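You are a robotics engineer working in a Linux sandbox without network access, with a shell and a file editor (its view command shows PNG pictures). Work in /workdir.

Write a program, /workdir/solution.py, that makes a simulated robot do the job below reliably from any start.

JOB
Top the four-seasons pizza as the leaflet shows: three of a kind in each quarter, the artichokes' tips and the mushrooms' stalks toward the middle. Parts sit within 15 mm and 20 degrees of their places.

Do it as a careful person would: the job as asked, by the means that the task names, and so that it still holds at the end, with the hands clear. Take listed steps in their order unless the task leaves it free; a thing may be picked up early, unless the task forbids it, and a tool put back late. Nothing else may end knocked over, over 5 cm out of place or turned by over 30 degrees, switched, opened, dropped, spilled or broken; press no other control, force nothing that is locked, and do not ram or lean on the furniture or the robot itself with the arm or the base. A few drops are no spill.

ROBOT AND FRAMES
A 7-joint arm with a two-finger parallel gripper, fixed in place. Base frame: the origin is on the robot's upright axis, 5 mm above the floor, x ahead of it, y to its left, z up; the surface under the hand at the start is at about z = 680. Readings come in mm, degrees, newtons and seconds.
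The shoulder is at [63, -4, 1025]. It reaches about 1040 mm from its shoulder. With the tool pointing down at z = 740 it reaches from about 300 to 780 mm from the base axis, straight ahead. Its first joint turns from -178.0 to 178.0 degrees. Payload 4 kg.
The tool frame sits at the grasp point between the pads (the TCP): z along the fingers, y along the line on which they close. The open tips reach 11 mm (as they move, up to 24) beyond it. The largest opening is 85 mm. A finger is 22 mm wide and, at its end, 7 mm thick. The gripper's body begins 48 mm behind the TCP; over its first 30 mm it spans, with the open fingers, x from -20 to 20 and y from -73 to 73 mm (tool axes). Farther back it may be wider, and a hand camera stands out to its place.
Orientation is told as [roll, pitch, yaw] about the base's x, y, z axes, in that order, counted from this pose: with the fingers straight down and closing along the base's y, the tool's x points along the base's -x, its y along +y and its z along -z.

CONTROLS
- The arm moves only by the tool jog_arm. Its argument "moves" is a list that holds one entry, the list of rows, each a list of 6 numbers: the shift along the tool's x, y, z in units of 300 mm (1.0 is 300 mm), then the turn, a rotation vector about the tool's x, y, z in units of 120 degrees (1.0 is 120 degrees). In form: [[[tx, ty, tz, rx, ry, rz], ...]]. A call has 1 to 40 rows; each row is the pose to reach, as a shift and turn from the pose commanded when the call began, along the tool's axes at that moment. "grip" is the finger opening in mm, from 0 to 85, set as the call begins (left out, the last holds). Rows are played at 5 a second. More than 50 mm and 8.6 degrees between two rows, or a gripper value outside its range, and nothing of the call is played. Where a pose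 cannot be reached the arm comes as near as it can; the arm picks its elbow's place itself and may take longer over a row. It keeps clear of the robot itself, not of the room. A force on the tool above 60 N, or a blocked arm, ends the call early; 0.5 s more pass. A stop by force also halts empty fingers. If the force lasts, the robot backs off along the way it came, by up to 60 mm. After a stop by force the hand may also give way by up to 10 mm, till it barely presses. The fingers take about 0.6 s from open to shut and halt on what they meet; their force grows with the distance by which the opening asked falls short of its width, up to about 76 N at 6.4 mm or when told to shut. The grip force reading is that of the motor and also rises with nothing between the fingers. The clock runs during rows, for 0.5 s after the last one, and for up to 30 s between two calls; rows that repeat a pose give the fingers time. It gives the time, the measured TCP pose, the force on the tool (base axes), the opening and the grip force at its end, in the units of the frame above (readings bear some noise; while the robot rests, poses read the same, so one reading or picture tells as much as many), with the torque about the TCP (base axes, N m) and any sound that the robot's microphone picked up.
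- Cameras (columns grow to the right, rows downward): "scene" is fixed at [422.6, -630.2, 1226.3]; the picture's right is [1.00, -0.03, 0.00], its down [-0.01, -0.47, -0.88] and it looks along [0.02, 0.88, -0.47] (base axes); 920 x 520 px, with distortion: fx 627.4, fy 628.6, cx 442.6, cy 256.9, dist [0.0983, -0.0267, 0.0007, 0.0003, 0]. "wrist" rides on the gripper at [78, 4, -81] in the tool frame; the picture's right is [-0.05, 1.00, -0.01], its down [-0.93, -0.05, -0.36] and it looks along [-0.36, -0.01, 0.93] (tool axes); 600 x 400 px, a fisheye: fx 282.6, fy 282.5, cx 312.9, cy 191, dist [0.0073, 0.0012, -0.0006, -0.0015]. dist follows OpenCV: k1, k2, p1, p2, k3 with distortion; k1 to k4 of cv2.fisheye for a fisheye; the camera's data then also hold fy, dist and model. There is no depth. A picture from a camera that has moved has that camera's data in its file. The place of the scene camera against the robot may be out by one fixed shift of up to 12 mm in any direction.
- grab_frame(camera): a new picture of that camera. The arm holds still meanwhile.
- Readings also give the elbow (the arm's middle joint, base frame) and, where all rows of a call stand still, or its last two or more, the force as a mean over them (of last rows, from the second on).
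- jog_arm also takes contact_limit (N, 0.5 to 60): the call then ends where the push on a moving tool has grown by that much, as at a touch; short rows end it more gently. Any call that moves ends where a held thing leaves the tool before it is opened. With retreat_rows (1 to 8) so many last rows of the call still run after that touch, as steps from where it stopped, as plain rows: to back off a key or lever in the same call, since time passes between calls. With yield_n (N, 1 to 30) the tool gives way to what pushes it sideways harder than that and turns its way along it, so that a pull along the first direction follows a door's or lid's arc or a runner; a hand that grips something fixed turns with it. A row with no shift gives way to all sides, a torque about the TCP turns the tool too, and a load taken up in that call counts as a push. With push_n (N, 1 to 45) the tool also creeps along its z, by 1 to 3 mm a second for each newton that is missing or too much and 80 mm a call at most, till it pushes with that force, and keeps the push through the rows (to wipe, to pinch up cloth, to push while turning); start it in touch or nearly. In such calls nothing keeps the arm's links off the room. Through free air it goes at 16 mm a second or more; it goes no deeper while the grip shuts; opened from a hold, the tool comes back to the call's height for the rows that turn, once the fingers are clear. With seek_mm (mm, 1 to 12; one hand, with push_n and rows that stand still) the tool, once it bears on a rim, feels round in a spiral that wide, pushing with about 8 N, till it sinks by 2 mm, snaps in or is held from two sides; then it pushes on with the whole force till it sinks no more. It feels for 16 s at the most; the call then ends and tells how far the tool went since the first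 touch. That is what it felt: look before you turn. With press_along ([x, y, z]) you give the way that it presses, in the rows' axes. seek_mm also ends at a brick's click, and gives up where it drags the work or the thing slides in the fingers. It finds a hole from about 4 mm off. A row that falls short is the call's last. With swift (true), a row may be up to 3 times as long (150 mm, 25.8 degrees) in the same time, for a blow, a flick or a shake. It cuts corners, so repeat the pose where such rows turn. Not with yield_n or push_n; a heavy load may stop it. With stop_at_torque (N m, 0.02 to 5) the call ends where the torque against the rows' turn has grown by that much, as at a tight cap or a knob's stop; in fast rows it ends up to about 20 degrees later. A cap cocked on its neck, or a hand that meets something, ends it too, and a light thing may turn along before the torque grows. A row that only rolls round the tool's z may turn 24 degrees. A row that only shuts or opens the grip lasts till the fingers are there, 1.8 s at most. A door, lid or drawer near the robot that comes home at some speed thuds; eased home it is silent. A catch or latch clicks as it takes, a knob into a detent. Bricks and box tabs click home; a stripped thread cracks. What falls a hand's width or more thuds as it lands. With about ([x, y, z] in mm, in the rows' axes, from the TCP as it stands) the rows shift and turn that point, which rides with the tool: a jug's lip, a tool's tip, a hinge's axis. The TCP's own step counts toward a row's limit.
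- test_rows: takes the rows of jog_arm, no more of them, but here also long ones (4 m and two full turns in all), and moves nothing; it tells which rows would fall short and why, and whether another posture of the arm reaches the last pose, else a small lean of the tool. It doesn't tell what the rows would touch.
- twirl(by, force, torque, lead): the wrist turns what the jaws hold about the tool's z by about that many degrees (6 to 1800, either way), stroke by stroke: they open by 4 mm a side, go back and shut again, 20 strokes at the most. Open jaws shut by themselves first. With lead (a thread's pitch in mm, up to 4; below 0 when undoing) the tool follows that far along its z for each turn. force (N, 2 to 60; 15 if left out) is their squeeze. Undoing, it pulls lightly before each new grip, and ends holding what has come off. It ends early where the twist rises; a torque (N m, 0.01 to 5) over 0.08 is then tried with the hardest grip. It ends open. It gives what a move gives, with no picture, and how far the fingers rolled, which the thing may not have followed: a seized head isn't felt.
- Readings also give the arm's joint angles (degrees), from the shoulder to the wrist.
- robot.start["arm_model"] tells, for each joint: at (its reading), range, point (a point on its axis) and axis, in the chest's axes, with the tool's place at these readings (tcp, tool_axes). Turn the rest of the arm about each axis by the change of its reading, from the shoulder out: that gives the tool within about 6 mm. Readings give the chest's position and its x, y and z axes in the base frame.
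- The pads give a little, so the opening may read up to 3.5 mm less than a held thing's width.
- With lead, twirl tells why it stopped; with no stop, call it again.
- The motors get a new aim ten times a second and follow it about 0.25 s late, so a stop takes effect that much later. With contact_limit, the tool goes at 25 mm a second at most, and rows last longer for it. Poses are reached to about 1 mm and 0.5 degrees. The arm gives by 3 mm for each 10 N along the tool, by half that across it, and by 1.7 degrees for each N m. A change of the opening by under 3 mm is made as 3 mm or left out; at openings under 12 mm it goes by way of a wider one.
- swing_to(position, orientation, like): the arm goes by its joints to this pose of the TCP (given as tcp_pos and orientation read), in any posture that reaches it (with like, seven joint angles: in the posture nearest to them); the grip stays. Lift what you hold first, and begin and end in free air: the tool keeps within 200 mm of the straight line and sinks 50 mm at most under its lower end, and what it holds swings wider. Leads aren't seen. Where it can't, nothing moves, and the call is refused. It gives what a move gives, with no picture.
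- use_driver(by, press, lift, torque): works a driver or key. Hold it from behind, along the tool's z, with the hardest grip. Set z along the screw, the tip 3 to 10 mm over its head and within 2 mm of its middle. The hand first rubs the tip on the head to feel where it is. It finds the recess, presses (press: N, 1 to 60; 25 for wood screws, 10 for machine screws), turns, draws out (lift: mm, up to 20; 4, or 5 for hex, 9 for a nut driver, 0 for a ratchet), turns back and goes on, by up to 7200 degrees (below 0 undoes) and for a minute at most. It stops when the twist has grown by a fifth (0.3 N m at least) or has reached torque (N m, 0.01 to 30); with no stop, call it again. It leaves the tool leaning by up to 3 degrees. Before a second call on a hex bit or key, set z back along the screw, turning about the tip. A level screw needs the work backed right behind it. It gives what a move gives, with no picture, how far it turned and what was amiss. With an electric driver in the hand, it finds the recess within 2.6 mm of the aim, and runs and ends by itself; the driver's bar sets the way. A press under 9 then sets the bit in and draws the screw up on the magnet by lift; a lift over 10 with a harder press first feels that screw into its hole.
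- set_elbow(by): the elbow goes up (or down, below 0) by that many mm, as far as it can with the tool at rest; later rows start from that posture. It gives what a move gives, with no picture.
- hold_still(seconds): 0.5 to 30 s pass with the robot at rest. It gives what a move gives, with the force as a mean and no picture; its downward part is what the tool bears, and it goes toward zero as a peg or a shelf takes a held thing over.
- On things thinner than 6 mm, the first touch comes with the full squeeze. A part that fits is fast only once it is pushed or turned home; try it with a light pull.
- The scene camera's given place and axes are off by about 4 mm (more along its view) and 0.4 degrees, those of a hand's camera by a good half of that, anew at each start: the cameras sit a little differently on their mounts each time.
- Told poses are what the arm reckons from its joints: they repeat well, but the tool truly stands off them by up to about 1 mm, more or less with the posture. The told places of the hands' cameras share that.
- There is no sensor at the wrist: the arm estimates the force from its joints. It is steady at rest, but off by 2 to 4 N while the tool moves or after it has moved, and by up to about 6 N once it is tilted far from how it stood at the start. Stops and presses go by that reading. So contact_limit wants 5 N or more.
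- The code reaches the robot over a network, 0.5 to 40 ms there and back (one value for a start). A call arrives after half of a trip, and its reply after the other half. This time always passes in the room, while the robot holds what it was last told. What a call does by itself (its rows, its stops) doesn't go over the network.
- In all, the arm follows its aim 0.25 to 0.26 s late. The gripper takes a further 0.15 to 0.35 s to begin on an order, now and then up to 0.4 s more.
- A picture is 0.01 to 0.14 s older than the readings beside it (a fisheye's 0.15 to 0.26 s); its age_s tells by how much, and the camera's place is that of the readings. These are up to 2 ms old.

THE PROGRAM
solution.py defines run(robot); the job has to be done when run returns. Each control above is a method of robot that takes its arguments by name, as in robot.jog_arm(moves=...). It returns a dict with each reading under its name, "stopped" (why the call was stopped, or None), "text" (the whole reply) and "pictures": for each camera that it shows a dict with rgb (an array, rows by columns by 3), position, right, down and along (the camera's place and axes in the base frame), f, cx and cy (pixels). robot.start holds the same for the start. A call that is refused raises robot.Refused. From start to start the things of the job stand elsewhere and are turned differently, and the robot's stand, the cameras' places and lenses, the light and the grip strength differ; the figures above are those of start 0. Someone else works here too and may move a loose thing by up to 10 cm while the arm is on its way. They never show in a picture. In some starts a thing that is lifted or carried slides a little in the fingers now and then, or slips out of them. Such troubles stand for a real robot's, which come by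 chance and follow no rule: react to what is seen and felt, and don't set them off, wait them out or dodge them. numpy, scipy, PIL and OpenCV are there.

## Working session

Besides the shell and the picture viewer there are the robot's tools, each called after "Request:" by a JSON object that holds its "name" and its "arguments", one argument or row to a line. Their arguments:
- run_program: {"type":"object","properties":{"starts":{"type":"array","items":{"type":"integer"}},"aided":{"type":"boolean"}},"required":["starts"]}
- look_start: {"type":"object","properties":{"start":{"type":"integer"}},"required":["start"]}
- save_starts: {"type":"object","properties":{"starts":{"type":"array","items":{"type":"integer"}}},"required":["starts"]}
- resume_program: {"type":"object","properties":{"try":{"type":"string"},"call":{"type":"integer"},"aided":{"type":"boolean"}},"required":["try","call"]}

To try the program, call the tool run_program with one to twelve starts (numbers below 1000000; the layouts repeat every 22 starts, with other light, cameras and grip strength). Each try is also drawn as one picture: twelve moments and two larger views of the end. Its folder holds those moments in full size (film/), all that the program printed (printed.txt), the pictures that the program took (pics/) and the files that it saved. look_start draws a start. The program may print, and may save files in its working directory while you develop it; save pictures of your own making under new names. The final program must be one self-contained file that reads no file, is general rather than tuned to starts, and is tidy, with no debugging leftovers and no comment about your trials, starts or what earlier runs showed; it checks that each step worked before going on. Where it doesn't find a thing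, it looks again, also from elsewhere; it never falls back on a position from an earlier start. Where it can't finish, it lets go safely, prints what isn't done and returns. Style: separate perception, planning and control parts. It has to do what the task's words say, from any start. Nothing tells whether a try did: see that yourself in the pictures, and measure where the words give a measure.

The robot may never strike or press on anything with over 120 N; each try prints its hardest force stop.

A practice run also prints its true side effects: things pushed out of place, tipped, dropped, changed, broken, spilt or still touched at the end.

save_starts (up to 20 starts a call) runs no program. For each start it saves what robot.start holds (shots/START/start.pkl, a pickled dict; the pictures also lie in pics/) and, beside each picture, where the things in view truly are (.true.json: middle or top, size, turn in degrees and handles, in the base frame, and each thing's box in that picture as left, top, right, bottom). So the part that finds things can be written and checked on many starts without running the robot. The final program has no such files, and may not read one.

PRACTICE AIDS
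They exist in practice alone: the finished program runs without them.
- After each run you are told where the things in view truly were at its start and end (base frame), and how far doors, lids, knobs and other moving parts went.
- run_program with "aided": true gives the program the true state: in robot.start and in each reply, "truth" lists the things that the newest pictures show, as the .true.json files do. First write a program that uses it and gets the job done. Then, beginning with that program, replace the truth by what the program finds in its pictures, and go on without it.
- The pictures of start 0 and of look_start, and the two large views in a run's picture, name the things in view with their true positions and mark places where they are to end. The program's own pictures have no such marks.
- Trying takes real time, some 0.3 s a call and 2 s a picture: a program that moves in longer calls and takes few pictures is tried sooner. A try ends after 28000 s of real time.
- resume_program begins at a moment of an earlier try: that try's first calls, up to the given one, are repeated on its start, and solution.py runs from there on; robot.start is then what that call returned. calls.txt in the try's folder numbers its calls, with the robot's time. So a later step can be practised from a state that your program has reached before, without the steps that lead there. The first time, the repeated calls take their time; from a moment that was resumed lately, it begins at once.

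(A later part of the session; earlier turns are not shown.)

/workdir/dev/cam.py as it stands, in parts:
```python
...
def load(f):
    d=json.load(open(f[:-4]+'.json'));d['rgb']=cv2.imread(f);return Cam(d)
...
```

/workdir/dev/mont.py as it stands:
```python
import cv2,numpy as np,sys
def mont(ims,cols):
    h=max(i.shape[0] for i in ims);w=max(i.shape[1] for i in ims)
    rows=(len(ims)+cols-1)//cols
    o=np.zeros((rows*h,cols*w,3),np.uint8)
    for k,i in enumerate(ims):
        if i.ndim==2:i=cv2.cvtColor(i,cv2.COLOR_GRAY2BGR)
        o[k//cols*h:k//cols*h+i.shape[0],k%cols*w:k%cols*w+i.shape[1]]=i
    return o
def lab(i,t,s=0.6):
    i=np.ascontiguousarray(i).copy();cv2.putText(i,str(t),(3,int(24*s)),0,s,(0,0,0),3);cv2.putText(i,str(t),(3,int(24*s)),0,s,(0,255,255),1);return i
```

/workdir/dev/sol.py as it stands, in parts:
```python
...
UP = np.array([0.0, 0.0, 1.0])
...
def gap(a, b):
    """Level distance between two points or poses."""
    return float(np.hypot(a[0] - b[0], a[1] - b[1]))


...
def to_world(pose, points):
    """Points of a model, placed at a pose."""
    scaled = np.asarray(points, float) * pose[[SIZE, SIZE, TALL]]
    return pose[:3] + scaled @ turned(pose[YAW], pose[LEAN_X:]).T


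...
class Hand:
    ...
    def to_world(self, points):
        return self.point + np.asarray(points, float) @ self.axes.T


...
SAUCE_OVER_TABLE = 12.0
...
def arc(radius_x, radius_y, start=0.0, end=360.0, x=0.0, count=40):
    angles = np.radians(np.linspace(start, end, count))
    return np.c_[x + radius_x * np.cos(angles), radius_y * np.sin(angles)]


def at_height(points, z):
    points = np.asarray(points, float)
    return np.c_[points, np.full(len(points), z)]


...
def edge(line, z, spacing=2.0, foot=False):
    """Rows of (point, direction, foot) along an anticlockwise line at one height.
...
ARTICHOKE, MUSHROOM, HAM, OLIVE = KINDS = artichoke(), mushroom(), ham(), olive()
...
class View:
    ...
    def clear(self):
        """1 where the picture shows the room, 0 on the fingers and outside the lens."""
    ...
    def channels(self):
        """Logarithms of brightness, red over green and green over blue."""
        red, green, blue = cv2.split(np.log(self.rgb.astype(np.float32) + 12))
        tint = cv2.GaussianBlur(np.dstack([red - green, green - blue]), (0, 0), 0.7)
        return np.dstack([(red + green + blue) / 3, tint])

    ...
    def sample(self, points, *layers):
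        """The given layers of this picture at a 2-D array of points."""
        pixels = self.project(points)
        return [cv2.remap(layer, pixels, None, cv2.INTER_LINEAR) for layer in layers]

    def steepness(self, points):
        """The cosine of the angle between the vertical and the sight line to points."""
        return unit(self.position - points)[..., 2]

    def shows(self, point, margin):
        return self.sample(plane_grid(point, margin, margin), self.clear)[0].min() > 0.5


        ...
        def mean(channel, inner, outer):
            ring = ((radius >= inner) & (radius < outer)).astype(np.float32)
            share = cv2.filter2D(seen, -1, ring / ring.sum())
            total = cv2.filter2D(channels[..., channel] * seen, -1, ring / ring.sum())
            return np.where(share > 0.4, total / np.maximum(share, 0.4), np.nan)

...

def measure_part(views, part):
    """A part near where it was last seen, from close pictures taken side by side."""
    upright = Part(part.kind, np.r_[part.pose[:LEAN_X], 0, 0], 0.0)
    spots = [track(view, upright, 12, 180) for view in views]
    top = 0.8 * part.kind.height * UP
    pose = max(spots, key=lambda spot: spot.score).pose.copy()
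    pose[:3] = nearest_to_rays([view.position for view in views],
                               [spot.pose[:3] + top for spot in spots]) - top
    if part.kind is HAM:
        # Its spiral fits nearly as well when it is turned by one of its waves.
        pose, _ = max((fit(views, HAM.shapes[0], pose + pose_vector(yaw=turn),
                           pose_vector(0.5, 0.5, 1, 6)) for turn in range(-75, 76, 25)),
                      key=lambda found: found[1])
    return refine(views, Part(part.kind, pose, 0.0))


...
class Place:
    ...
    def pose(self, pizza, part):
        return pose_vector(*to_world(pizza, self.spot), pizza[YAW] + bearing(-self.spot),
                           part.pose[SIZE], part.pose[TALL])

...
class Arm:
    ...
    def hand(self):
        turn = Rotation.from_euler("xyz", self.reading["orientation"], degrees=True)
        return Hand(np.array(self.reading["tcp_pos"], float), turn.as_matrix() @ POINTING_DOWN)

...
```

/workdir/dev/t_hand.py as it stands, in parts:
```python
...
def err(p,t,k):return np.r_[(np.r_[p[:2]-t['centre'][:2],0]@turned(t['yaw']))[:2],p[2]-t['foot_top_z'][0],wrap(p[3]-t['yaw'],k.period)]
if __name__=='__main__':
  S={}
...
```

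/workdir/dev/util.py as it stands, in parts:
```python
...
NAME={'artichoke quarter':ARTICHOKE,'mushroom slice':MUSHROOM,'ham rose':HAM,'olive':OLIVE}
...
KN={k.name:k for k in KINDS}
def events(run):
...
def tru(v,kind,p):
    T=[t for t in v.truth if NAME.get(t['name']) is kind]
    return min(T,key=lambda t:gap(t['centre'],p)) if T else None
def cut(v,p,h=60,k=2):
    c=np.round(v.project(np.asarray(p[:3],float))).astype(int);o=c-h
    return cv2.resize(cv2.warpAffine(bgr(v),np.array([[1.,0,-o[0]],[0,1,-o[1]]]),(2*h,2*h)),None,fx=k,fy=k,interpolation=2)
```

View /workdir/view/a.jpg

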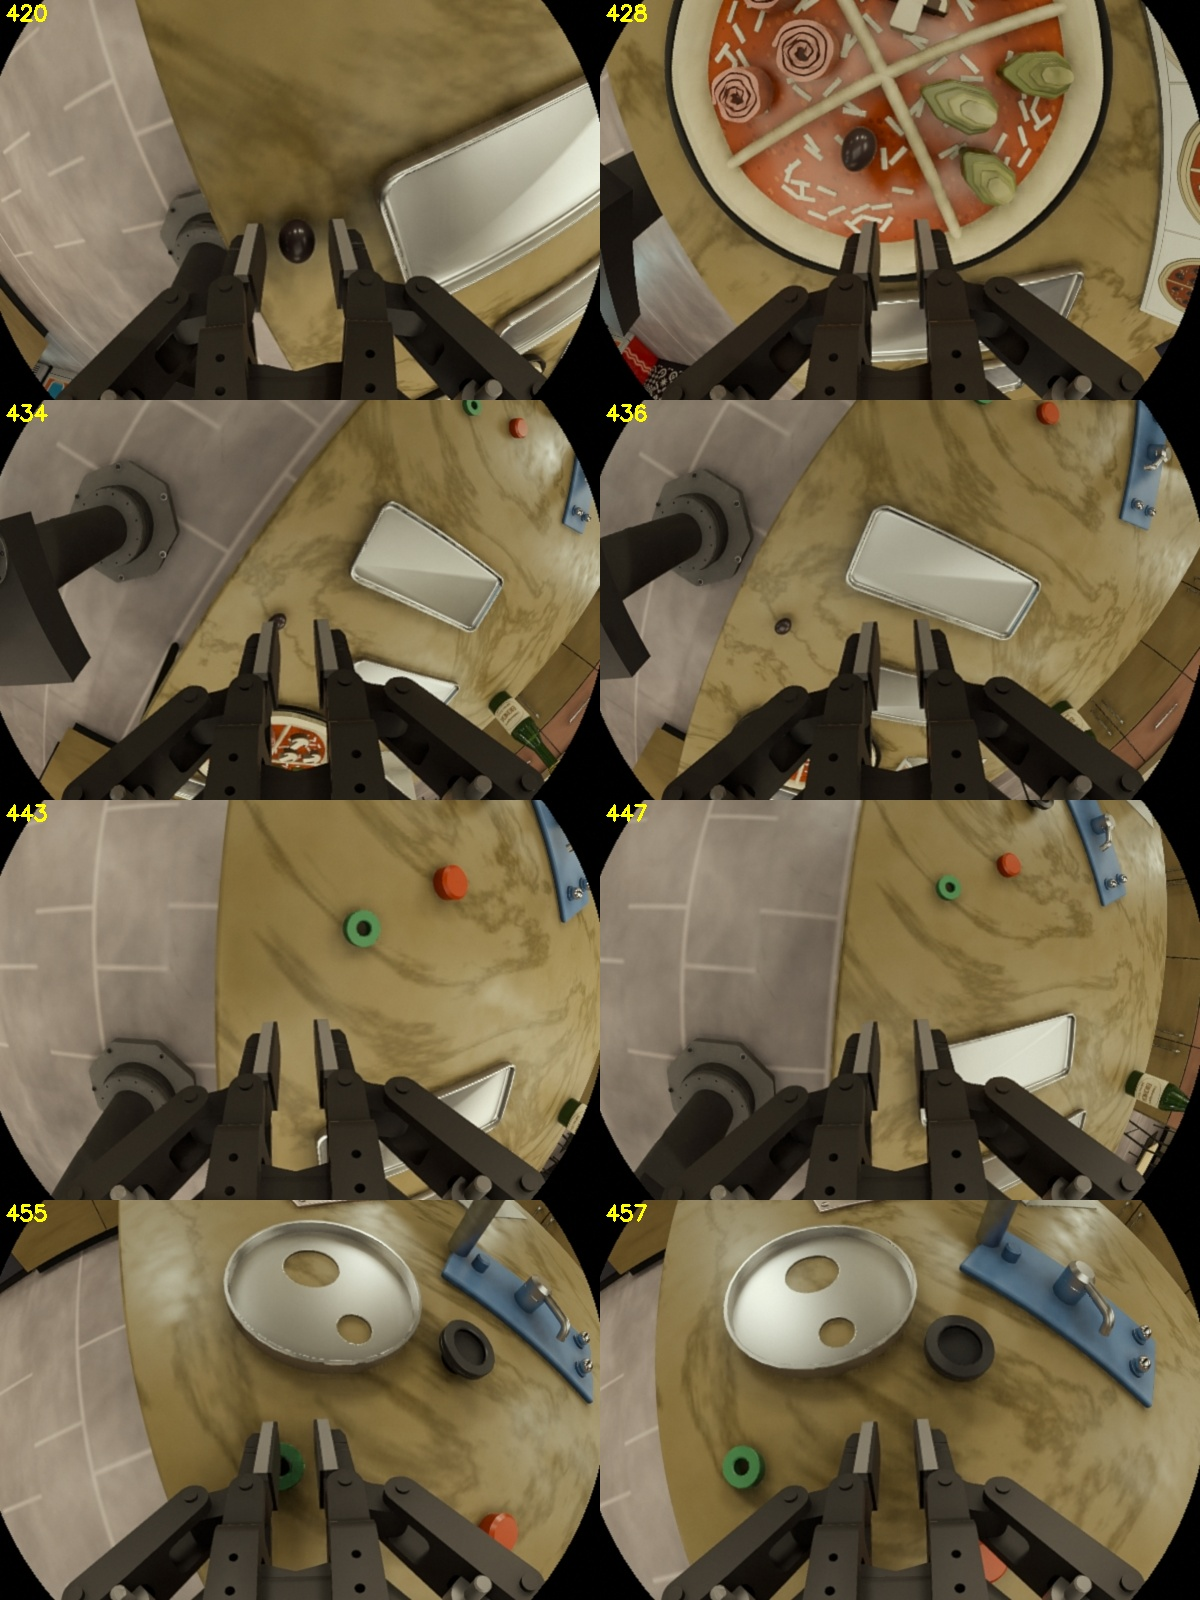

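```bash
cd /workdir; cat dev/src/20_view.py dev/src/00_head.py; cat dev/util.py; cat dev/t_fp.py; ls runs/*/ev.pkl | wc -l; du -sh runs; df -h . | tail -1
```

```text
# ----------------------------------------------------------------------------------------
# Perception
# ----------------------------------------------------------------------------------------

LIKELY = 0.45       # The least score at which something is worth a closer look.
SURE = 0.55         # The least score at which a pizza, real or drawn, counts as seen.


def edge_field(channels, blur=0.8, faint=0.035):
    """Edge directions as doubled angles (cos, sin), weighted by a saturating strength."""
    smooth = cv2.GaussianBlur(channels, (0, 0), blur)
    dx = cv2.Scharr(smooth, cv2.CV_32F, 1, 0, scale=1 / 32)
    dy = cv2.Scharr(smooth, cv2.CV_32F, 0, 1, scale=1 / 32)
    weights = np.array([1.0, 2.0, 1.0], np.float32)
    xx, yy, xy = (dx * dx) @ weights, (dy * dy) @ weights, (dx * dy) @ weights
    strength = np.sqrt(xx + yy) + 1e-6
    return np.dstack([xx - yy, 2 * xy]) / (strength * (strength + faint))[..., None]


class View:
    """A picture of the hand camera, with where it was taken from."""

    def __init__(self, picture, hand, opening, mount_error=(0.0, 0.0, 0.0)):
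        self.rgb = np.ascontiguousarray(picture["rgb"], np.uint8)
        self.hand, self.opening = hand, opening
        self.position = np.asarray(picture["position"], float) + hand.axes @ mount_error
        self.axes = np.array([picture[name] for name in ("right", "down", "along")], float).T
        self.focal = np.array([picture["f"], picture.get("fy", picture["f"])], np.float32)
        self.centre = np.array([picture["cx"], picture["cy"]], np.float32)
        self.lens = [float(k) for k in picture["dist"][:4]]

    def project(self, points):
        """Pixel positions of points of the base frame, through the fisheye lens."""
        local = (points - self.position).astype(np.float32) @ self.axes.astype(np.float32)
        aside = np.sqrt(local[..., 0] ** 2 + local[..., 1] ** 2) + 1e-6
        angle = np.arctan2(aside, local[..., 2])
        square, (k1, k2, k3, k4) = np.minimum(angle * angle, 2.0), self.lens
        bent = angle * (1 + square * (k1 + square * (k2 + square * (k3 + square * k4))))
        return local[..., :2] * (bent / aside)[..., None] * self.focal + self.centre

    @cached_property
    def clear(self):
        """1 where the picture shows the room, 0 on the fingers and outside the lens."""
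        rows, columns = np.indices(self.rgb.shape[:2])
        radius = np.hypot(columns - self.centre[0], rows - self.centre[1])
        lit = cv2.blur(self.rgb.max(axis=2), (5, 5)) > 20
        mask = (radius < radius[lit].max(initial=0) - 8).astype(np.uint8)
        for block in finger_blocks(self.opening):
            corners = np.round(self.project(self.hand.to_world(block))).astype(np.int32)
            cv2.fillConvexPoly(mask, cv2.convexHull(corners), 0)
        return cv2.erode(mask, np.ones((3, 3)), borderValue=0).astype(np.float32)

    @cached_property
    def channels(self):
        """Logarithms of brightness, red over green and green over blue."""
        red, green, blue = cv2.split(np.log(self.rgb.astype(np.float32) + 12))
        tint = cv2.GaussianBlur(np.dstack([red - green, green - blue]), (0, 0), 0.7)
        return np.dstack([(red + green + blue) / 3, tint])

    @cached_property
    def edges(self):
        return edge_field(self.channels)

    def sample(self, points, *layers):
        """The given layers of this picture at a 2-D array of points."""
        pixels = self.project(points)
        return [cv2.remap(layer, pixels, None, cv2.INTER_LINEAR) for layer in layers]

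    def steepness(self, points):
        """The cosine of the angle between the vertical and the sight line to points."""
        return unit(self.position - points)[..., 2]

    def shows(self, point, margin):
        return self.sample(plane_grid(point, margin, margin), self.clear)[0].min() > 0.5


def match(view, shape, poses, mask=None):
    """How well a shape at each of several poses fits a picture: (edges, contrasts...)."""
    frames = turned(poses[:, YAW], poses[:, LEAN_X:]) * poses[:, None, [SIZE, SIZE, TALL]]
    origins = poses[:, :3]
    if shape.radii:
        frames = frames * shape.radii
        origins = origins + frames[:, :, 2]
        sight = unit(np.linalg.solve(frames, (view.position - origins)[..., None])[..., 0])
        aside = unit(np.cross(sight, (1.0, 0.0, 0.0)))
        frames = frames @ np.stack([aside, np.cross(sight, aside), sight], -1)
    frames, origins = frames.transpose(0, 2, 1), origins[:, None]

    points, runs = origins + shape.edges[:, :3] @ frames, shape.edges[:, 3:6] @ frames
    field, seen = view.sample(points, view.edges, view.clear if mask is None else mask)
    feet = shape.edges[:, 6] > 0
    walls = unit(np.cross(runs[:, feet], frames[:, None, 2]))
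    weight = np.ones_like(seen)
    weight[:, feet] = np.clip(6 * (walls * unit(view.position - points[:, feet])).sum(-1), 0, 1)
    u, v = np.moveaxis(unit(view.project(points + 0.5 * unit(runs)) - view.project(points)), -1, 0)
    agreement = field[..., 0] * (v * v - u * u) - field[..., 1] * 2 * u * v
    counted = np.maximum((weight * seen).sum(1), 0.5 * weight.sum(1))
    terms = [(agreement * weight * seen).sum(1) / counted]

    for channel, high, low in shape.contrasts:
        values, seen = view.sample(origins + np.r_[high, low] @ frames, view.channels, view.clear)
        values, share = values @ channel, seen / (seen.sum(1, keepdims=True) + 1e-6)
        wanted = np.r_[np.ones(len(high)), -np.ones(len(low))]
        wanted = wanted - (share * wanted).sum(1, keepdims=True)
        values = values - (share * values).sum(1, keepdims=True)
        spread = np.sqrt((share * values ** 2).sum(1) + 0.04 ** 2)
        terms.append((share * values * wanted).sum(1) / spread * np.minimum(1, 2.5 * seen.mean(1)))
    return np.stack(terms, 1)


def score(views, shape, poses):
    """The fit of a shape at each pose over several pictures, from about 0 up to 1."""
    terms = np.mean([match(view, shape, poses) for view in views], axis=0)
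    return (terms[:, 0] + terms[:, 1:].mean(1)) / 2


def climb(rate, start, spread, rounds=9, count=90):
    """The best vector near `start` by a narrowing random search, with its rating."""
    random = np.random.default_rng(0)
    steps = np.diag(spread)[np.asarray(spread) > 0] if np.ndim(spread) == 1 else np.array(spread)
    middle = best = np.zeros(len(steps))
    cover = np.eye(len(steps))
    for _ in range(rounds):
        trials = np.vstack([best, middle, random.multivariate_normal(middle, cover, count)])
        ratings = rate(start + trials @ steps)
        leaders = trials[np.argsort(-ratings)[:count // 7]]
        best, middle = leaders[0], leaders.mean(0)
        cover = 0.25 * cover + 0.9 * np.atleast_2d(np.cov(leaders.T))
    return start + best @ steps, float(ratings.max())


def fit(views, shape, pose, spread, **effort):
    return climb(lambda poses: score(views, shape, poses), pose, spread, **effort)


"""Top a four-seasons pizza as its leaflet shows.

The hand camera finds the pizza, reads the leaflet, maps what stands on the table and
locates the toppings. Each topping is measured from close by, slid clear if it lies against
a rim, gripped lightly, checked in the fingers, set down and checked on the pizza.
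Lengths are in mm, angles in degrees, forces in newtons.
"""
import contextlib
import itertools
from dataclasses import dataclass
from functools import cached_property

import cv2
import numpy as np
from scipy import ndimage
from scipy.spatial.distance import cdist
from scipy.spatial.transform import Rotation

# ----------------------------------------------------------------------------------------
# Geometry
# ----------------------------------------------------------------------------------------

UP = np.array([0.0, 0.0, 1.0])
POINTING_DOWN = np.diag([-1.0, 1.0, -1.0])

# A thing's pose is a vector: the middle of its foot, its turn, its width and height as
# multiples of its model's, and its lean as a level rotation vector.
X, Y, Z, YAW, SIZE, TALL, LEAN_X, LEAN_Y = range(8)


def pose_vector(x=0.0, y=0.0, z=0.0, yaw=0.0, size=0.0, tall=0.0, lean=(0.0, 0.0)):
    return np.array([x, y, z, yaw, size, tall, *lean], float)


def wrap(angle, period=360.0):
    return (angle + period / 2) % period - period / 2


def unit(vector):
    return vector / (np.linalg.norm(vector, axis=-1, keepdims=True) + 1e-9)


def heading(angle):
    return np.array([np.cos(np.radians(angle)), np.sin(np.radians(angle)), 0.0])


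def bearing(vector):
    return np.degrees(np.arctan2(vector[1], vector[0]))


def gap(a, b):
    """Level distance between two points or poses."""
    return float(np.hypot(a[0] - b[0], a[1] - b[1]))


def turned(yaw, lean=(0.0, 0.0)):
    """Rotation matrices: a turn about the vertical, then a lean."""
    yaw, lean = np.asarray(yaw, float), np.asarray(lean, float)
    lean = np.concatenate([lean, np.zeros_like(lean[..., :1])], -1)
    return (Rotation.from_rotvec(lean, degrees=True)
            * Rotation.from_rotvec(yaw[..., None] * UP, degrees=True)).as_matrix()


def yaw_and_lean(matrix):
    """The inverse of turned()."""
    axis = np.cross(UP, matrix[:, 2])
    lean = unit(axis)[:2] * np.degrees(np.arctan2(np.linalg.norm(axis), matrix[2, 2]))
    return bearing(turned(0.0, lean).T @ matrix[:, 0]), lean


def to_world(pose, points):
    """Points of a model, placed at a pose."""
    scaled = np.asarray(points, float) * pose[[SIZE, SIZE, TALL]]
    return pose[:3] + scaled @ turned(pose[YAW], pose[LEAN_X:]).T


def plane_grid(middle, half, step, across=(1.0, 0.0, 0.0), along=(0.0, 1.0, 0.0)):
    """A square of points on a plane; columns run `across` and rows `along`."""
    ticks = np.arange(-round(half / step), round(half / step) + 1) * step
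    return (np.asarray(middle) + ticks[None, :, None] * np.asarray(across)
            + ticks[:, None, None] * np.asarray(along)).astype(np.float32)


@dataclass
class Hand:
    """A pose of the tool: its grasp point and its axes as columns."""
    point: np.ndarray
    axes: np.ndarray

    def shifted(self, by):
        return Hand(self.point + by, self.axes)

    def to_world(self, points):
        return self.point + np.asarray(points, float) @ self.axes.T


def carried(pose, before, after):
    """The pose of a held thing after the hand has gone from `before` to `after`."""
    change = after.axes @ before.axes.T
    moved = pose.copy()
    moved[:3] = after.point + change @ (pose[:3] - before.point)
    moved[YAW], moved[LEAN_X:] = yaw_and_lean(change @ turned(pose[YAW], pose[LEAN_X:]))
    return moved


def hand_to_bring(pose, hand, goal):
    """The hand pose that brings a thing held at `pose` to `goal`."""
    change = turned(goal[YAW], goal[LEAN_X:]) @ turned(pose[YAW], pose[LEAN_X:]).T
    return Hand(goal[:3] + change @ (hand.point - pose[:3]), change @ hand.axes)


import sys,os,glob,json,pickle,time
sys.path.insert(0,'/workdir/dev')
os.system('cat /workdir/dev/src/*.py > /workdir/dev/sol.tmp%d; mv /workdir/dev/sol.tmp%d /workdir/dev/sol.py'%(os.getpid(),os.getpid()))
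from sol import *
import sol,tr
from mont import mont,lab
np.set_printoptions(precision=2,suppress=True,linewidth=170)
NAME={'artichoke quarter':ARTICHOKE,'mushroom slice':MUSHROOM,'ham rose':HAM,'olive':OLIVE}
def hand_of(d): return Hand(np.array(d['tcp_pos']),Rotation.from_euler('xyz',d['orientation'],degrees=True).as_matrix()@POINTING_DOWN)
def startview(s):
    d,T=tr.shot(s);return View(d['pictures']['wrist'],hand_of(d),d['gripper_width'])
def truth(s):
    T=tr.shot(s%22)[1]
    if s%22+22<40: T+=[t for t in tr.shot(s%22+22)[1] if t['name'] not in [u['name'] for u in T]]
    return T
def bgr(v): return v.rgb[...,::-1].copy()
def draw(v,shape,pose,im,k=1,o=(0,0),col=(255,0,0)):
    P=shape.edges[:,:3]
    if shape.radii:P=P*shape.radii+[0,0,shape.radii[2]]
    for p in v.project(to_world(pose,P[shape.edges[:,6]==0])): cv2.circle(im,tuple(int(x) for x in np.round((p-o+.5)*k-.5)),1 if k>2 else 0,col,-1)
    return im
def crop(v,shape,pose,h=50,k=3):
    c=np.round(v.project(pose[:3]+[0,0,8])).astype(int);o=c-h
    im=cv2.resize(cv2.warpAffine(bgr(v),np.array([[1.,0,-o[0]],[0,1,-o[1]]]),(2*h,2*h)),None,fx=k,fy=k,interpolation=2)
    return draw(v,shape,pose,im,k,o)
def revive(x):
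    if isinstance(x,dict) and 'rgb' in x:
        v=View.__new__(View);v.__dict__.update(x);v.hand=Hand(*x['hand']);return v
    if isinstance(x,dict):return {k:revive(y) for k,y in x.items()}
    if isinstance(x,list):return [revive(y) for y in x]
    return x
def data(s): return revive(pickle.load(open(sorted(glob.glob(f'/workdir/runs/*_start{s}/data.pkl'))[-1],'rb')))
def picview(f,opening=85):
    d=json.load(open(f[:-4]+'.json'));d['rgb']=cv2.imread(f)[...,::-1]
    v=View(d,Hand(np.zeros(3),np.eye(3)),opening);v.clear=np.ones(v.rgb.shape[:2],np.float32);return v
def ortho(v,p,half,res,yaw=0):
    g=plane_grid(p[:3],half,res,heading(yaw),-heading(yaw+90));return cv2.remap(bgr(v),v.project(g),None,cv2.INTER_CUBIC)
KN={k.name:k for k in KINDS}
def events(run):
    f=open(glob.glob(f'/workdir/runs/{run}/ev.pkl')[0],'rb');V={};E=[]
    def rv(x):
        if isinstance(x,tuple) and x and isinstance(x[0],str):
            if x[0]=='view':return V.get(x[1])
            if x[0]=='part':return Part(KN[x[1]],x[2],x[3])
            if x[0]=='hand':return Hand(x[1],x[2])
            if x[0]=='kind':return KN[x[1]]
        return [rv(y) for y in x] if isinstance(x,list) else x
    while 1:
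        try:n,a,r=pickle.load(f)
        except Exception:break
        if n=='look':
            v=LazyView.__new__(LazyView);v.__dict__.update(r);v.hand=Hand(*r['hand']);v.id=a;V[a]=v
        elif n=='relief':
            x=Relief.__new__(Relief);x.__dict__.update(a);x.room=x.room.astype(np.float32);E.append((n,None,x))
        else:E.append((n,rv(a),rv(r)))
    return V,E
class LazyView(View):
    @cached_property
    def rgb(self): return cv2.imdecode(self.png,1)
def tru(v,kind,p):
    T=[t for t in v.truth if NAME.get(t['name']) is kind]
    return min(T,key=lambda t:gap(t['centre'],p)) if T else None
def cut(v,p,h=60,k=2):
    c=np.round(v.project(np.asarray(p[:3],float))).astype(int);o=c-h
    return cv2.resize(cv2.warpAffine(bgr(v),np.array([[1.,0,-o[0]],[0,1,-o[1]]]),(2*h,2*h)),None,fx=k,fy=k,interpolation=2)
from util import *
import collections
S=collections.defaultdict(list)
for g in sys.argv[1:]:
 for d in sorted(glob.glob('runs/'+g)):
    if not os.path.exists(d+'/ev.pkl'):continue
    V,E=events(d[5:])
    for n,a,r in E:
        if n=='find_parts':
            T=[t for v in a[0] for t in v.truth]
            if not T:continue
            for p in r:
                near=[t['name'] for t in T if t['name'] in NAME and gap(t['centre'],p.pose)<14]
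                ok=any(NAME[x] is p.kind for x in near)
                if ok or not near:S[(len(a[0])>9,p.kind.name[:3],ok)].append(round(p.score*100))
for k in sorted(S):print('survey' if k[0] else 'search',*k[1:],len(S[k]),sorted(S[k],reverse=not k[2])[:14])
52
7.4G	runs
/dev/vda        252G  9.5G   72G  12% /
```

```bash
cd /workdir; cat dev/src/30_pizza.py dev/src/70_arm.py dev/src/45_leaflet.py; ls runs/*/ev.pkl | cut -d/ -f2 | tr '\n' ' '
```

```text
def mount_error(views):
    """How far the camera sits from its told place (tool axes), judged by the open fingers."""
    def rate(errors):
        total = 0
        for view in views:
            yaw, lean = yaw_and_lean(view.hand.axes @ POINTING_DOWN)
            poses = np.tile(pose_vector(*view.hand.point, yaw, 1, 1, lean), (len(errors), 1))
            poses[:, :3] -= errors @ view.hand.axes.T
            total = total + match(view, PADS, poses, np.ones(view.rgb.shape[:2], np.float32))[:, 0]
        return total

    errors = np.array(list(itertools.product(range(-6, 7), range(-6, 7), range(-9, 10))), float)
    return climb(rate, errors[rate(errors).argmax()], np.full(3, 0.6))[0]


def spot_pizza(view):
    """The pizza's pose in one picture, taking its size as usual, and the fit's score."""
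    step, depth = 4.0, 400.0
    grid = plane_grid(view.position - depth * UP, 700, step)
    channels, seen = view.sample(grid, view.channels, view.clear)
    guesses = []
    for size in np.geomspace(0.6, 1.7, 22):
        radius = np.linalg.norm(plane_grid((0, 0, 0), 165 * size, step), axis=-1) / size

        def mean(channel, inner, outer):
            ring = ((radius >= inner) & (radius < outer)).astype(np.float32)
            share = cv2.filter2D(seen, -1, ring / ring.sum())
            total = cv2.filter2D(channels[..., channel] * seen, -1, ring / ring.sum())
            return np.where(share > 0.4, total / np.maximum(share, 0.4), np.nan)

        redder = np.clip(mean(1, 0, 112) - mean(1, 120, 138), 0, None)
        brighter = np.clip(mean(0, 120, 138) - mean(0, 147, 158), 0, None)
        rating = np.nan_to_num(redder * brighter)
        guesses.append((rating.max(), size, grid.reshape(-1, 3)[rating.argmax()]))
    _, size, point = max(guesses, key=lambda guess: guess[0])
    pose = pose_vector(*(view.position + (point - view.position) / size), 0, 1, USUAL_TALL)
    fits = [fit([view], PIZZA, pose + pose_vector(yaw=yaw), pose_vector(5, 5, 8, 8), rounds=7)
            for yaw in range(0, 90, 18)]
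    return max(fits, key=lambda found: found[1])


def nearest_to_rays(origins, points):
    """The point nearest to the sight lines from origins through points."""
    across = [np.eye(3) - np.outer(ray, ray) for ray in unit(np.subtract(points, origins))]
    return np.linalg.solve(sum(across), sum(a @ origin for a, origin in zip(across, origins)))


def detail(image, seen, coarse):
    """An image without its slow changes, and zero where it isn't seen."""
    seen = seen.astype(np.float32)
    slow = cv2.GaussianBlur(image * seen, (0, 0), coarse)
    return (image - slow / (cv2.GaussianBlur(seen, (0, 0), coarse) + 1e-6)) * seen


def likeness(a, b):
    return float((a * b).sum() / (np.sqrt((a * a).sum() * (b * b).sum()) + 1e-9))


def cheese_pattern(view, pose):
    """The pattern of the cheese on the sauce, in the pizza's own frame."""
    channels, seen = view.sample(to_world(pose, SAUCE_GRID), view.channels, view.clear)
    on_sauce = ((np.linalg.norm(SAUCE_GRID, axis=-1) < SAUCE_RADIUS - 11)
                & (np.abs(SAUCE_GRID[..., :2]).min(-1) > STRIP_HALF_WIDTH + 6) & (seen > 0.99))
    return detail(channels[..., 0] - channels[..., 1], on_sauce, 5)


def speck_pattern(view, grid):
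    """The faint specks in the bare sauce of a real or drawn pizza, at the points of a grid."""
    channels, seen = view.sample(grid, view.channels, view.clear)
    red = channels @ RED
    least = np.maximum(0.8 * ndimage.percentile_filter(red, 75, 21), 0.6 * np.percentile(red, 70))
    bare = (red > least) & (np.linalg.norm(SAUCE_GRID, axis=-1) < SAUCE_RADIUS - 4) & (seen > 0.99)
    bare = ndimage.distance_transform_edt(bare) > 2
    specks = cv2.GaussianBlur(detail(channels @ GOLDEN, bare, 5), (0, 0), 0.8)
    return np.tanh(specks / np.sqrt(10 * (specks ** 2).sum() / (bare.sum() + 1) + 1e-9))


def measure_pizza(views):
    """The pizza's pose from pictures taken side by side; its z is that of the sauce."""
    spots = [spot_pizza(view)[0] for view in views]
    pose = spots[0].copy()
    pose[:3] = nearest_to_rays([view.position for view in views], [spot[:3] for spot in spots])
    pose[SIZE] = (views[0].position[Z] - pose[Z]) / (views[0].position[Z] - spots[0][Z])
    pose, _ = fit(views, PIZZA, pose, pose_vector(2, 2, 3, 1, 0.015), rounds=12)

    def agreement(z):
        patterns = [cheese_pattern(view, np.r_[pose[:Z], z, pose[YAW:]]) for view in views]
        return sum(likeness(a, b) for a, b in itertools.combinations(patterns, 2))

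    pose[Z] = max(pose[Z] + np.arange(-6, 6, 0.25), key=agreement) - CHEESE_THICKNESS
    return fit(views, PIZZA, pose, pose_vector(1, 1, 0, 0.5, 0.01))


def quarter_turn(views, pizza, specks):
    """The pizza's pose, of the four that look alike, whose specks lie most like the drawn ones."""
    seen = sum(speck_pattern(view, to_world(pizza, SAUCE_GRID)) for view in views)
    turns = max(range(4), key=lambda turns: likeness(np.rot90(seen, turns), specks))
    return pizza + pose_vector(yaw=90 * turns)


def follow_pizza(views, pizza):
    """The pose of a pizza of known level and size that may have been shifted or turned."""
    spot, _ = spot_pizza(views[0])
    sight = spot[:3] - views[0].position
    moved = pizza.copy()
    moved[:3] = spot[:3] + sight * (pizza[Z] - spot[Z]) / sight[Z]
    moved[YAW] += wrap(spot[YAW] - pizza[YAW], 90)
    return max((fit(views, PIZZA, pose, pose_vector(2, 2, 0, 1)) for pose in (pizza, moved)),
               key=lambda found: found[1])


def pizza_in_place(view, pizza):
    pose, _ = fit([view], PIZZA, pizza, pose_vector(1, 1, 0, 0.5), rounds=5, count=50)
    return (match(view, PIZZA, pose[None])[0, 0] > 0.35 and gap(pose, pizza) < 4
            and abs(pose[YAW] - pizza[YAW]) < 2.5)


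# ----------------------------------------------------------------------------------------
# Control
# ----------------------------------------------------------------------------------------

ROWS_PER_CALL = 28
TOUCH_FORCE = 6.0
LIGHT_PRESS = 2.4       # Enough to slide a topping under the fingertips.
FELT_FORCE = 0.22       # The mean grip force that empty fingers don't reach.
HOLDING_FORCE = 0.42    # The mean grip force that is enough to lift a topping.


class Arm:
    """The robot's controls, in poses of the base frame."""

    def __init__(self, robot):
        self.robot = robot
        self.reading = robot.start
        self.commanded = self.hand
        self.mount_error = np.zeros(3)

    @property
    def hand(self):
        turn = Rotation.from_euler("xyz", self.reading["orientation"], degrees=True)
        return Hand(np.array(self.reading["tcp_pos"], float), turn.as_matrix() @ POINTING_DOWN)

    @property
    def opening(self):
        return float(self.reading["gripper_width"])

    @property
    def push(self):
        """The upward force on the resting hand."""
        return float(self.reading.get("mean force", self.reading["contact_force"])[Z])

    @property
    def joints(self):
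        return np.array(self.reading["joint angles"], float)

    @property
    def tangled(self):
        """Whether the elbow has sunk aside or the wrist has flipped over."""
        _, _, swivel, _, roll, flex, _ = self.joints
        return abs(swivel) > 75 or abs(roll) > 110 or flex < 0

    def look(self):
        picture = self.robot.grab_frame(camera="wrist")["pictures"]["wrist"]
        return View(picture, self.hand, self.opening, self.mount_error)

    def feel(self):
        """The mean of several grip force readings; a light grip is within the noise of one."""
        forces = []
        for _ in range(4):
            self.follow([], rest=1)
            forces.append(self.reading["grasp_force"])
        return float(np.mean(forces))

    def follow(self, path, opening=None, rest=2, **limits):
        """Go through the poses and rest for some rows. False if the hand falls short."""
        poses = [self.commanded]
        for goal in path:
            last = poses[-1]
            shift, turn = goal.point - last.point, turn_between(last, goal)
            count = int(max(np.linalg.norm(shift) / 47, np.linalg.norm(turn) / 8.2)) + 1
            poses += [Hand(last.point + s * shift,
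                           last.axes @ Rotation.from_rotvec(s * turn, degrees=True).as_matrix())
                      for s in np.arange(1, count) / count] + [goal]
        poses = poses[1:] + poses[-1:] * rest
        if opening is not None:
            limits["grip"] = float(np.clip(opening, 0, FULLY_OPEN))
        now, later = poses[:ROWS_PER_CALL], poses[ROWS_PER_CALL:]
        origin = self.commanded
        rows = [np.r_[origin.axes.T @ (pose.point - origin.point) / 300,
                      turn_between(origin, pose) / 120].tolist() for pose in now]
        if not self._arrived(self.robot.jog_arm(moves=[rows], **limits), now[-1]):
            return False
        limits.pop("grip", None)
        if path and not limits and abs(self.joints[2]) > 35:
            self.raise_elbow()
        return not later or self.follow(later, rest=0, **limits)

    def raise_elbow(self):
        with contextlib.suppress(self.robot.Refused):
            self._arrived(self.robot.set_elbow(by=300), self.commanded)

    def swing(self, goal, joints):
        """Go to a pose by the joints, into the given posture. False if that isn't done."""
        angles = Rotation.from_matrix(goal.axes @ POINTING_DOWN).as_euler("xyz", degrees=True)
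        try:
            reading = self.robot.swing_to(position=goal.point.tolist(), orientation=angles.tolist(),
                                          like=joints.tolist())
        except self.robot.Refused:
            return False
        return self._arrived(reading, goal)

    def _arrived(self, reading, goal):
        self.reading = reading
        arrived = (not reading["stopped"] and np.linalg.norm(self.hand.point - goal.point) < 10
                   and np.linalg.norm(turn_between(self.hand, goal)) < 4)
        self.commanded = goal if arrived else self.hand
        return arrived


def find_drawing(views, relief):
    """The pose of the leaflet's last picture, the finished pizza from above, or None."""
    if len(relief.points) < 500:
        return None
    random = np.random.default_rng(0)
    points = random.choice(relief.points, 5000)
    a, b, c = random.choice(points, (3, 1000))
    normals = unit(np.cross(b - a, c - a))
    on_plane = np.abs(points @ normals.T - (a * normals).sum(1)) < 5
    sloping = np.abs(np.abs(normals[:, 2]) - 0.55) < 0.35
    sheet = points[on_plane[:, (on_plane.sum(0) * sloping).argmax()]]
    sheet = sheet[np.linalg.norm(sheet - np.median(sheet, 0), axis=1) < 260]
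    normal = np.linalg.svd(sheet - sheet.mean(0), full_matrices=False)[2][2]
    normal *= np.sign(normal[2])
    right = unit(np.cross(UP, normal))
    up = np.cross(normal, right)

    spots = plane_grid(sheet.mean(0), 240, 5.0, right, up).reshape(-1, 3)
    spots = spots[np.abs(spots[:, 2] - relief.table - 65) < 40]
    yaw, lean = yaw_and_lean(np.c_[right, -normal, up])
    poses = np.array([pose_vector(*spot, yaw, size, size, lean)
                      for spot in spots for size in (0.33, 0.38, 0.43)])
    facing = sorted(views, key=lambda view: -unit(view.position - sheet.mean(0)) @ normal)[:9]
    ratings = np.sort([score([view], DRAWN_PIZZA, poses) for view in facing], 0)[-3:].mean(0)
    good = ratings > max(0.35, 0.7 * ratings.max())
    if not good.any():
        return None
    across = poses[:, :3] @ right
    return poses[(ratings * (across > across[good].max() - 40)).argmax()]


def fit_drawing(view, drawing):
    pose, _ = fit([view], DRAWN_PIZZA, drawing, pose_vector(4, 4, 4, 2, 0.02, 0.02), count=300)
    return fit([view], DRAWN_PIZZA, pose, pose_vector(0.5, 0.5, 0.5, 2, 0.01, 0.01, (2, 2)),
               rounds=12, count=200)


def read_drawing(views, drawing):
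    """The kind in each quarter of the drawn pizza, its sauce's specks and the fit's score."""
    inward = -unit(PLACES)[:, :, None]
    middles = PLACES[:, :, None] + inward * np.array([-7, -3, 3, 7])[:, None]
    flanks = PLACES[:, :, None] + np.cross(UP, inward) * np.array([-15, -13, 13, 15])[:, None]
    middle, flank, specks, scores = 0.0, 0.0, 0.0, []
    for view in views:
        pose, rating = fit_drawing(view, drawing)
        middle, flank = (total + view.sample(to_world(pose, on_page(points).reshape(4, -1, 3)),
                                             view.channels)[0].mean(1)
                         for total, points in ((middle, middles), (flank, flanks)))
        specks += speck_pattern(view, to_world(pose, on_page(SAUCE_GRID)))
        scores.append(rating)
    # Ham roses and olives are both drawn dark; the roses are the wider.
    signs = {ARTICHOKE: 2 * middle @ GREEN, MUSHROOM: middle @ BRIGHT,
             HAM: -flank @ BRIGHT, OLIVE: (flank - middle) @ BRIGHT}
    quarters = max(itertools.permutations(KINDS),
                   key=lambda kinds: sum(signs[kind][index] for index, kind in enumerate(kinds)))
    return quarters, specks, min(scores)


009_start0 009_start8 011_start1 011_start11 011_start13 011_start16 011_start20 011_start5 011_start7 011_start8 015_start11 015_start17 015_start20 015_start6 015_start7 015_start8 018_start13 018_start17 018_start20 018_start6 018_start7 018_start8 020_start12 020_start16 020_start17 020_start3 020_start6 020_start7 021_start0 021_start1 021_start2 021_start4 021_start5 021_start9 022_start10 022_start14 022_start15 022_start18 022_start19 022_start21 023_start23 023_start24 023_start28 023_start29 023_start33 023_start39 025_start25 025_start29 025_start30 025_start34 025_start35 025_start38 
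```

```bash
cd /workdir; cat > dev/t_col.py <<'E'
from util import *
def col(views,p):
    pts=np.vstack([edge(p.kind.outline*s,p.kind.height*(0.5 if p.kind is OLIVE else 1),3.0)[:,:3] for s in (0.25,0.5,0.75)])
    W=to_world(p.pose,pts)[None]
    C=[];F=[]
    for v in views:
        c,s=v.sample(W,v.channels,v.clear);C.append(c[s>0.99])
        g=np.array([(21,sd*(v.opening/2+y),z) for sd in(1,-1) for y in (6,10,14) for z in (-30,-35,-40)])
        F.append(np.median(v.sample(v.hand.to_world(g)[None],v.channels)[0][0],0))
    C=np.vstack(C)
    M=np.mean([np.median(v.channels[::4,::4][v.clear[::4,::4]>0],0) for v in views],0)
    return (np.median(C,0) if len(C) else np.full(3,np.nan)),np.mean(F,0),M
if __name__=='__main__':
  R=[]
  for d in sorted(glob.glob('runs/02[0-5]*')):
    if not os.path.exists(d+'/ev.pkl'):continue
    V,E=events(d[5:])
    for n,a,r in E:
        if n in('find_parts','measure_part'):
            T=[t for v in a[0] for t in v.truth]
            if not T:continue
            for p in (r if n=='find_parts' else [r]):
                near=[t['name'] for t in T if t['name'] in NAME and gap(t['centre'],p.pose)<14]
                ok=any(NAME[x] is p.kind for x in near)
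                vs=[v for v in a[0] if v.shows(p.pose[:3],20)] if n=='find_parts' else a[0]
                vs=sorted(vs,key=lambda v:-v.steepness(p.pose[:3]))[:4]
                if not vs:continue
                R.append((d[5:],n,p.kind.name,ok,bool(near),p.score,*col(vs,p),cut(vs[0],p.pose[:3]+8*UP,24,2),p.pose))
    del V,E
  pickle.dump(R,open('dev/col.pkl','wb'));print(len(R))
E
time python3 dev/t_col.py
```

```text
970
real	0m47.415s
user	0m43.550s
sys	0m3.233s
```

```bash
cd /workdir; cat > dev/t_col2.py <<'E'
from util import *
R=pickle.load(open('dev/col.pkl','rb'))
for k in KN:
  for n in ('find_parts','measure_part'):
    A=[r for r in R if r[2]==k and r[1]==n and r[3]]
    C=np.array([r[6] for r in A]);F=np.array([r[7] for r in A])
    print(k,n,len(A),'raw',np.nanmin(C,0),np.nanmedian(C,0),np.nanmax(C,0),'-fing',np.nanmin(C-F,0),np.nanmedian(C-F,0),np.nanmax(C-F,0),'sc',np.percentile([r[5] for r in A],[0,5,50]))
ims=[]
for k in KN:
    A=sorted([r for r in R if r[2]==k and not r[3] and not r[4]],key=lambda r:-r[5])
    print(k,'false',len(A))
    for r in A[:36 if k=='olive' else 12]:
        im=r[9].copy();
        for i,t in enumerate([f'{r[5]:.2f} {r[0][9:]}',' '.join(f'{x:.1f}' for x in r[6])]):cv2.putText(im,t,(1,10+82*i),0,0.36,(0,255,255),1)
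        ims.append(im)
while len(ims)%12:ims.append(ims[0]*0)
cv2.imwrite('view/a.jpg',np.vstack([np.hstack(ims[i:i+12]) for i in range(0,len(ims),12)]))
E
python3 dev/t_col2.py
```

```text
artichoke find_parts 100 raw [ 4.51 -0.02  0.22] [4.85 0.06 0.4 ] [5.2  0.25 0.73] -fing [-0.25 -0.39 -0.01] [ 0.11 -0.03  0.24] [1.42 0.06 0.5 ] sc [0.6  0.68 0.74]
artichoke measure_part 123 raw [ 4.4  -0.02  0.23] [4.74 0.07 0.47] [5.1  0.26 0.87] -fing [-0.36 -0.18 -0.05] [ 1.13 -0.06  0.29] [1.76 0.05 0.65] sc [0.64 0.69 0.77]
mushroom find_parts 93 raw [ 4.84 -0.02  0.05] [5.15 0.07 0.12] [5.43 0.23 0.23] -fing [ 0.14 -0.28 -0.34] [ 0.5  -0.04 -0.04] [1.6  0.04 0.19] sc [0.57 0.58 0.66]
mushroom measure_part 112 raw [ 4.84 -0.02  0.06] [5.11 0.08 0.13] [5.36 0.23 0.27] -fing [ 1.21 -0.13 -0.08] [ 1.54 -0.05 -0.01] [1.96 0.02 0.09] sc [0.74 0.75 0.79]
ham rose find_parts 92 raw [ 4.61  0.18 -0.02] [4.89 0.33 0.09] [5.24 0.64 0.32] -fing [-0.17 -0.06 -0.46] [ 0.21  0.22 -0.08] [1.47 0.45 0.14] sc [0.63 0.71 0.78]
ham rose measure_part 110 raw [ 4.52  0.24 -0.02] [4.81 0.37 0.11] [5.17 0.65 0.32] -fing [ 0.95  0.13 -0.19] [ 1.27  0.24 -0.05] [1.64 0.41 0.11] sc [0.55 0.58 0.77]
olive find_parts 90 raw [ 3.81  0.07 -0.06] [4.12 0.22 0.07] [4.57 0.4  0.22] -fing [-0.84 -0.25 -0.35] [-0.55  0.1  -0.1 ] [-0.    0.23  0.12] sc [0.81 0.83 0.91]
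olive measure_part 106 raw [ 3.67  0.09 -0.06] [4.03 0.25 0.06] [4.46 0.46 0.2 ] -fing [ 0.18  0.01 -0.19] [ 0.49  0.12 -0.09] [0.93 0.22 0.01] sc [0.63 0.8  0.88]
artichoke false 18
mushroom false 34
ham rose false 36
olive false 53
```

View /workdir/view/a.jpg

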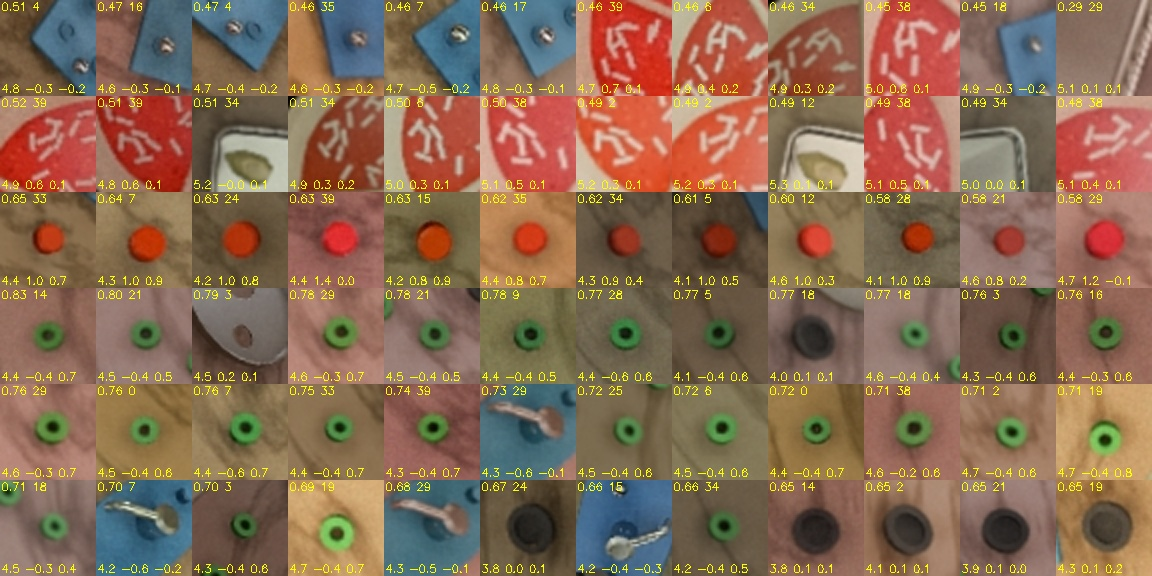

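```bash
cd /workdir; cat > dev/t_col3.py <<'E'
from util import *
out={};LV=[]
for d in sorted(glob.glob('runs/02[0-5]*')):
    if not os.path.exists(d+'/ev.pkl'):continue
    V,E=events(d[5:]);tab=None
    for n,a,r in E:
        if n=='measure_pizza':
            pz=r[0];tab=pz[2]-SAUCE_OVER_TABLE
            if d[5:] in out:continue
            W=to_world(pz,at_height(arc(128,128),9))[None];C=[]
            for v in a[0]:
                c,s=v.sample(W,v.channels,v.clear);C.append(c[s>.99])
            W=to_world(pz,at_height(arc(152,152),2))[None];D=[]
            for v in a[0]:
                c,s=v.sample(W,v.channels,v.clear);D.append(c[s>.99])
            out[d[5:]]=(np.median(np.vstack(C),0),np.median(np.vstack(D),0))
        if n=='measure_part':
            t=tru(a[0][0],r.kind,r.pose)
            if t and gap(t['centre'],r.pose)<14:LV.append((round(r.pose[2]-tab,1),round(r.pose[2]-t['foot_top_z'][0],1),r.kind.name,d[5:]))
pickle.dump(out,open('dev/col_ref.pkl','wb'))
print(sorted(LV)[:12]);print(sorted(LV)[-6:])
R=pickle.load(open('dev/col.pkl','rb'))
for k in KN:
    A=[r for r in R if r[2]==k and r[3]]
    for j in (0,1):
        C=np.array([r[6]-out[r[0]][j] for r in A]);print(k,j,np.nanmin(C,0),np.nanmedian(C,0),np.nanmax(C,0),np.nanstd(C,0))
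for k in ('olive','ham rose'):
  for r in sorted([r for r in R if r[2]==k and not r[3] and not r[4] and r[6][1]>-0.15],key=lambda r:-r[5])[:14]:print(k,r[0],round(r[5],2),r[6]-out[r[0]][0],r[10][:3])
E
python3 dev/t_col3.py
```

```text
[(np.float64(-3.4), np.float64(0.8), 'ham rose', '022_start19'), (np.float64(-2.5), np.float64(1.7), 'olive', '022_start19'), (np.float64(-2.4), np.float64(1.9), 'olive', '022_start19'), (np.float64(-2.3), np.float64(0.5), 'olive', '025_start30'), (np.float64(-2.3), np.float64(1.9), 'olive', '022_start19'), (np.float64(-2.3), np.float64(3.0), 'mushroom', '022_start19'), (np.float64(-2.2), np.float64(0.0), 'mushroom', '021_start4'), (np.float64(-2.0), np.float64(-2.6), 'ham rose', '020_start3'), (np.float64(-2.0), np.float64(2.3), 'ham rose', '022_start19'), (np.float64(-1.9), np.float64(0.2), 'mushroom', '021_start2'), (np.float64(-1.7), np.float64(0.5), 'olive', '020_start16'), (np.float64(-1.7), np.float64(1.0), 'olive', '025_start30')]
[(np.float64(12.2), np.float64(2.9), 'olive', '025_start30'), (np.float64(12.5), np.float64(0.1), 'olive', '022_start18'), (np.float64(12.5), np.float64(0.9), 'artichoke', '021_start5'), (np.float64(12.7), np.float64(2.0), 'artichoke', '023_start33'), (np.float64(12.9), np.float64(2.0), 'olive', '023_start24'), (np.float64(17.1), np.float64(6.5), 'artichoke', '023_start33')]
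artichoke 0 [-0.66 -0.03  0.11] [-0.36 -0.    0.28] [-0.14  0.05  0.62] [0.1  0.02 0.1 ]
artichoke 1 [ 1.13 -0.26 -0.02] [ 1.54 -0.1   0.22] [ 1.87 -0.01  0.56] [0.15 0.06 0.1 ]
mushroom 0 [-0.18 -0.02 -0.05] [-0.03 -0.   -0.02] [0.11 0.02 0.03] [0.06 0.01 0.01]
mushroom 1 [ 1.48 -0.28 -0.21] [ 1.88 -0.09 -0.07] [ 2.21 -0.02 -0.01] [0.16 0.06 0.05]
ham rose 0 [-0.54  0.14 -0.15] [-0.3   0.29 -0.04] [-0.08  0.41  0.06] [0.09 0.05 0.04]
ham rose 1 [ 1.25 -0.04 -0.23] [ 1.62  0.18 -0.12] [1.91 0.35 0.03] [0.15 0.08 0.05]
olive 0 [-1.35  0.05 -0.17] [-1.07  0.16 -0.09] [-0.74  0.26  0.02] [0.12 0.04 0.03]
olive 1 [ 0.48 -0.09 -0.29] [ 0.83  0.06 -0.15] [ 1.22  0.16 -0.07] [0.15 0.05 0.04]
olive 020_start3 0.79 [-0.51  0.11  0.02] [-110.25 1029.03  652.87]
olive 022_start18 0.77 [-1.36  0.01 -0.06] [  8.92 926.69 735.7 ]
olive 023_start24 0.67 [-1.27 -0.02 -0.12] [611.69 745.43 745.85]
olive 022_start14 0.65 [-1.3  -0.   -0.08] [ 83.24 748.39 712.24]
olive 021_start2 0.65 [-1.24  0.01 -0.04] [614.75 748.85 745.29]
olive 022_start21 0.65 [-1.18  0.02 -0.04] [409.05 746.98 677.38]
olive 022_start19 0.65 [-1.04  0.05 -0.03] [837.43 218.8  795.35]
olive 020_start12 0.64 [-1.28 -0.02 -0.09] [-150.11 1002.09  753.39]
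olive 020_start3 0.64 [-1.27 -0.01 -0.08] [ 52.24 921.65 661.24]
olive 025_start25 0.62 [-1.19  0.   -0.06] [ 53.28 917.67 665.66]
olive 021_start9 0.6 [-1.28 -0.03 -0.08] [561.01 776.02 853.99]
olive 023_start23 0.55 [-1.01 -0.   -0.07] [916.64 733.57 793.69]
olive 022_start19 0.54 [-0.17 -0.01 -0.02] [807.76 370.51 783.75]
olive 021_start1 0.54 [-1.24 -0.   -0.  ] [921.89 736.67 789.96]
ham rose 023_start33 0.65 [-0.76  0.94  0.47] [477.83 812.49 811.21]
ham rose 020_start7 0.64 [-0.91  1.02  0.62] [-86.12 790.77 825.84]
ham rose 023_start24 0.63 [-0.89  0.97  0.59] [533.51 625.39 735.07]
ham rose 023_start39 0.63 [-0.65  1.16 -0.15] [186.43 742.44 691.5 ]
ham rose 022_start15 0.63 [-0.92  0.81  0.78] [692.4  169.6  824.48]
ham rose 025_start35 0.62 [-0.72  0.65  0.48] [104.02 702.49 724.38]
ham rose 025_start34 0.62 [-0.74  0.83  0.15] [-100.47  886.81  740.84]
ham rose 021_start5 0.61 [-0.84  0.9   0.34] [640.11 547.89 723.58]
ham rose 020_start12 0.6 [-0.61  0.86  0.07] [-99.55 886.64 737.59]
ham rose 023_start28 0.58 [-1.05  0.96  0.74] [-121.1   796.15  699.82]
ham rose 022_start21 0.58 [-0.5   0.8   0.07] [495.43 659.92 656.07]
ham rose 025_start29 0.58 [-0.48  1.04 -0.2 ] [-78.4  785.84 834.47]
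ham rose 020_start16 0.58 [-0.75  0.97  0.06] [459.36 688.01 783.41]
ham rose 020_start17 0.58 [-0.62  0.98 -0.03] [186.21 745.31 684.04]
```

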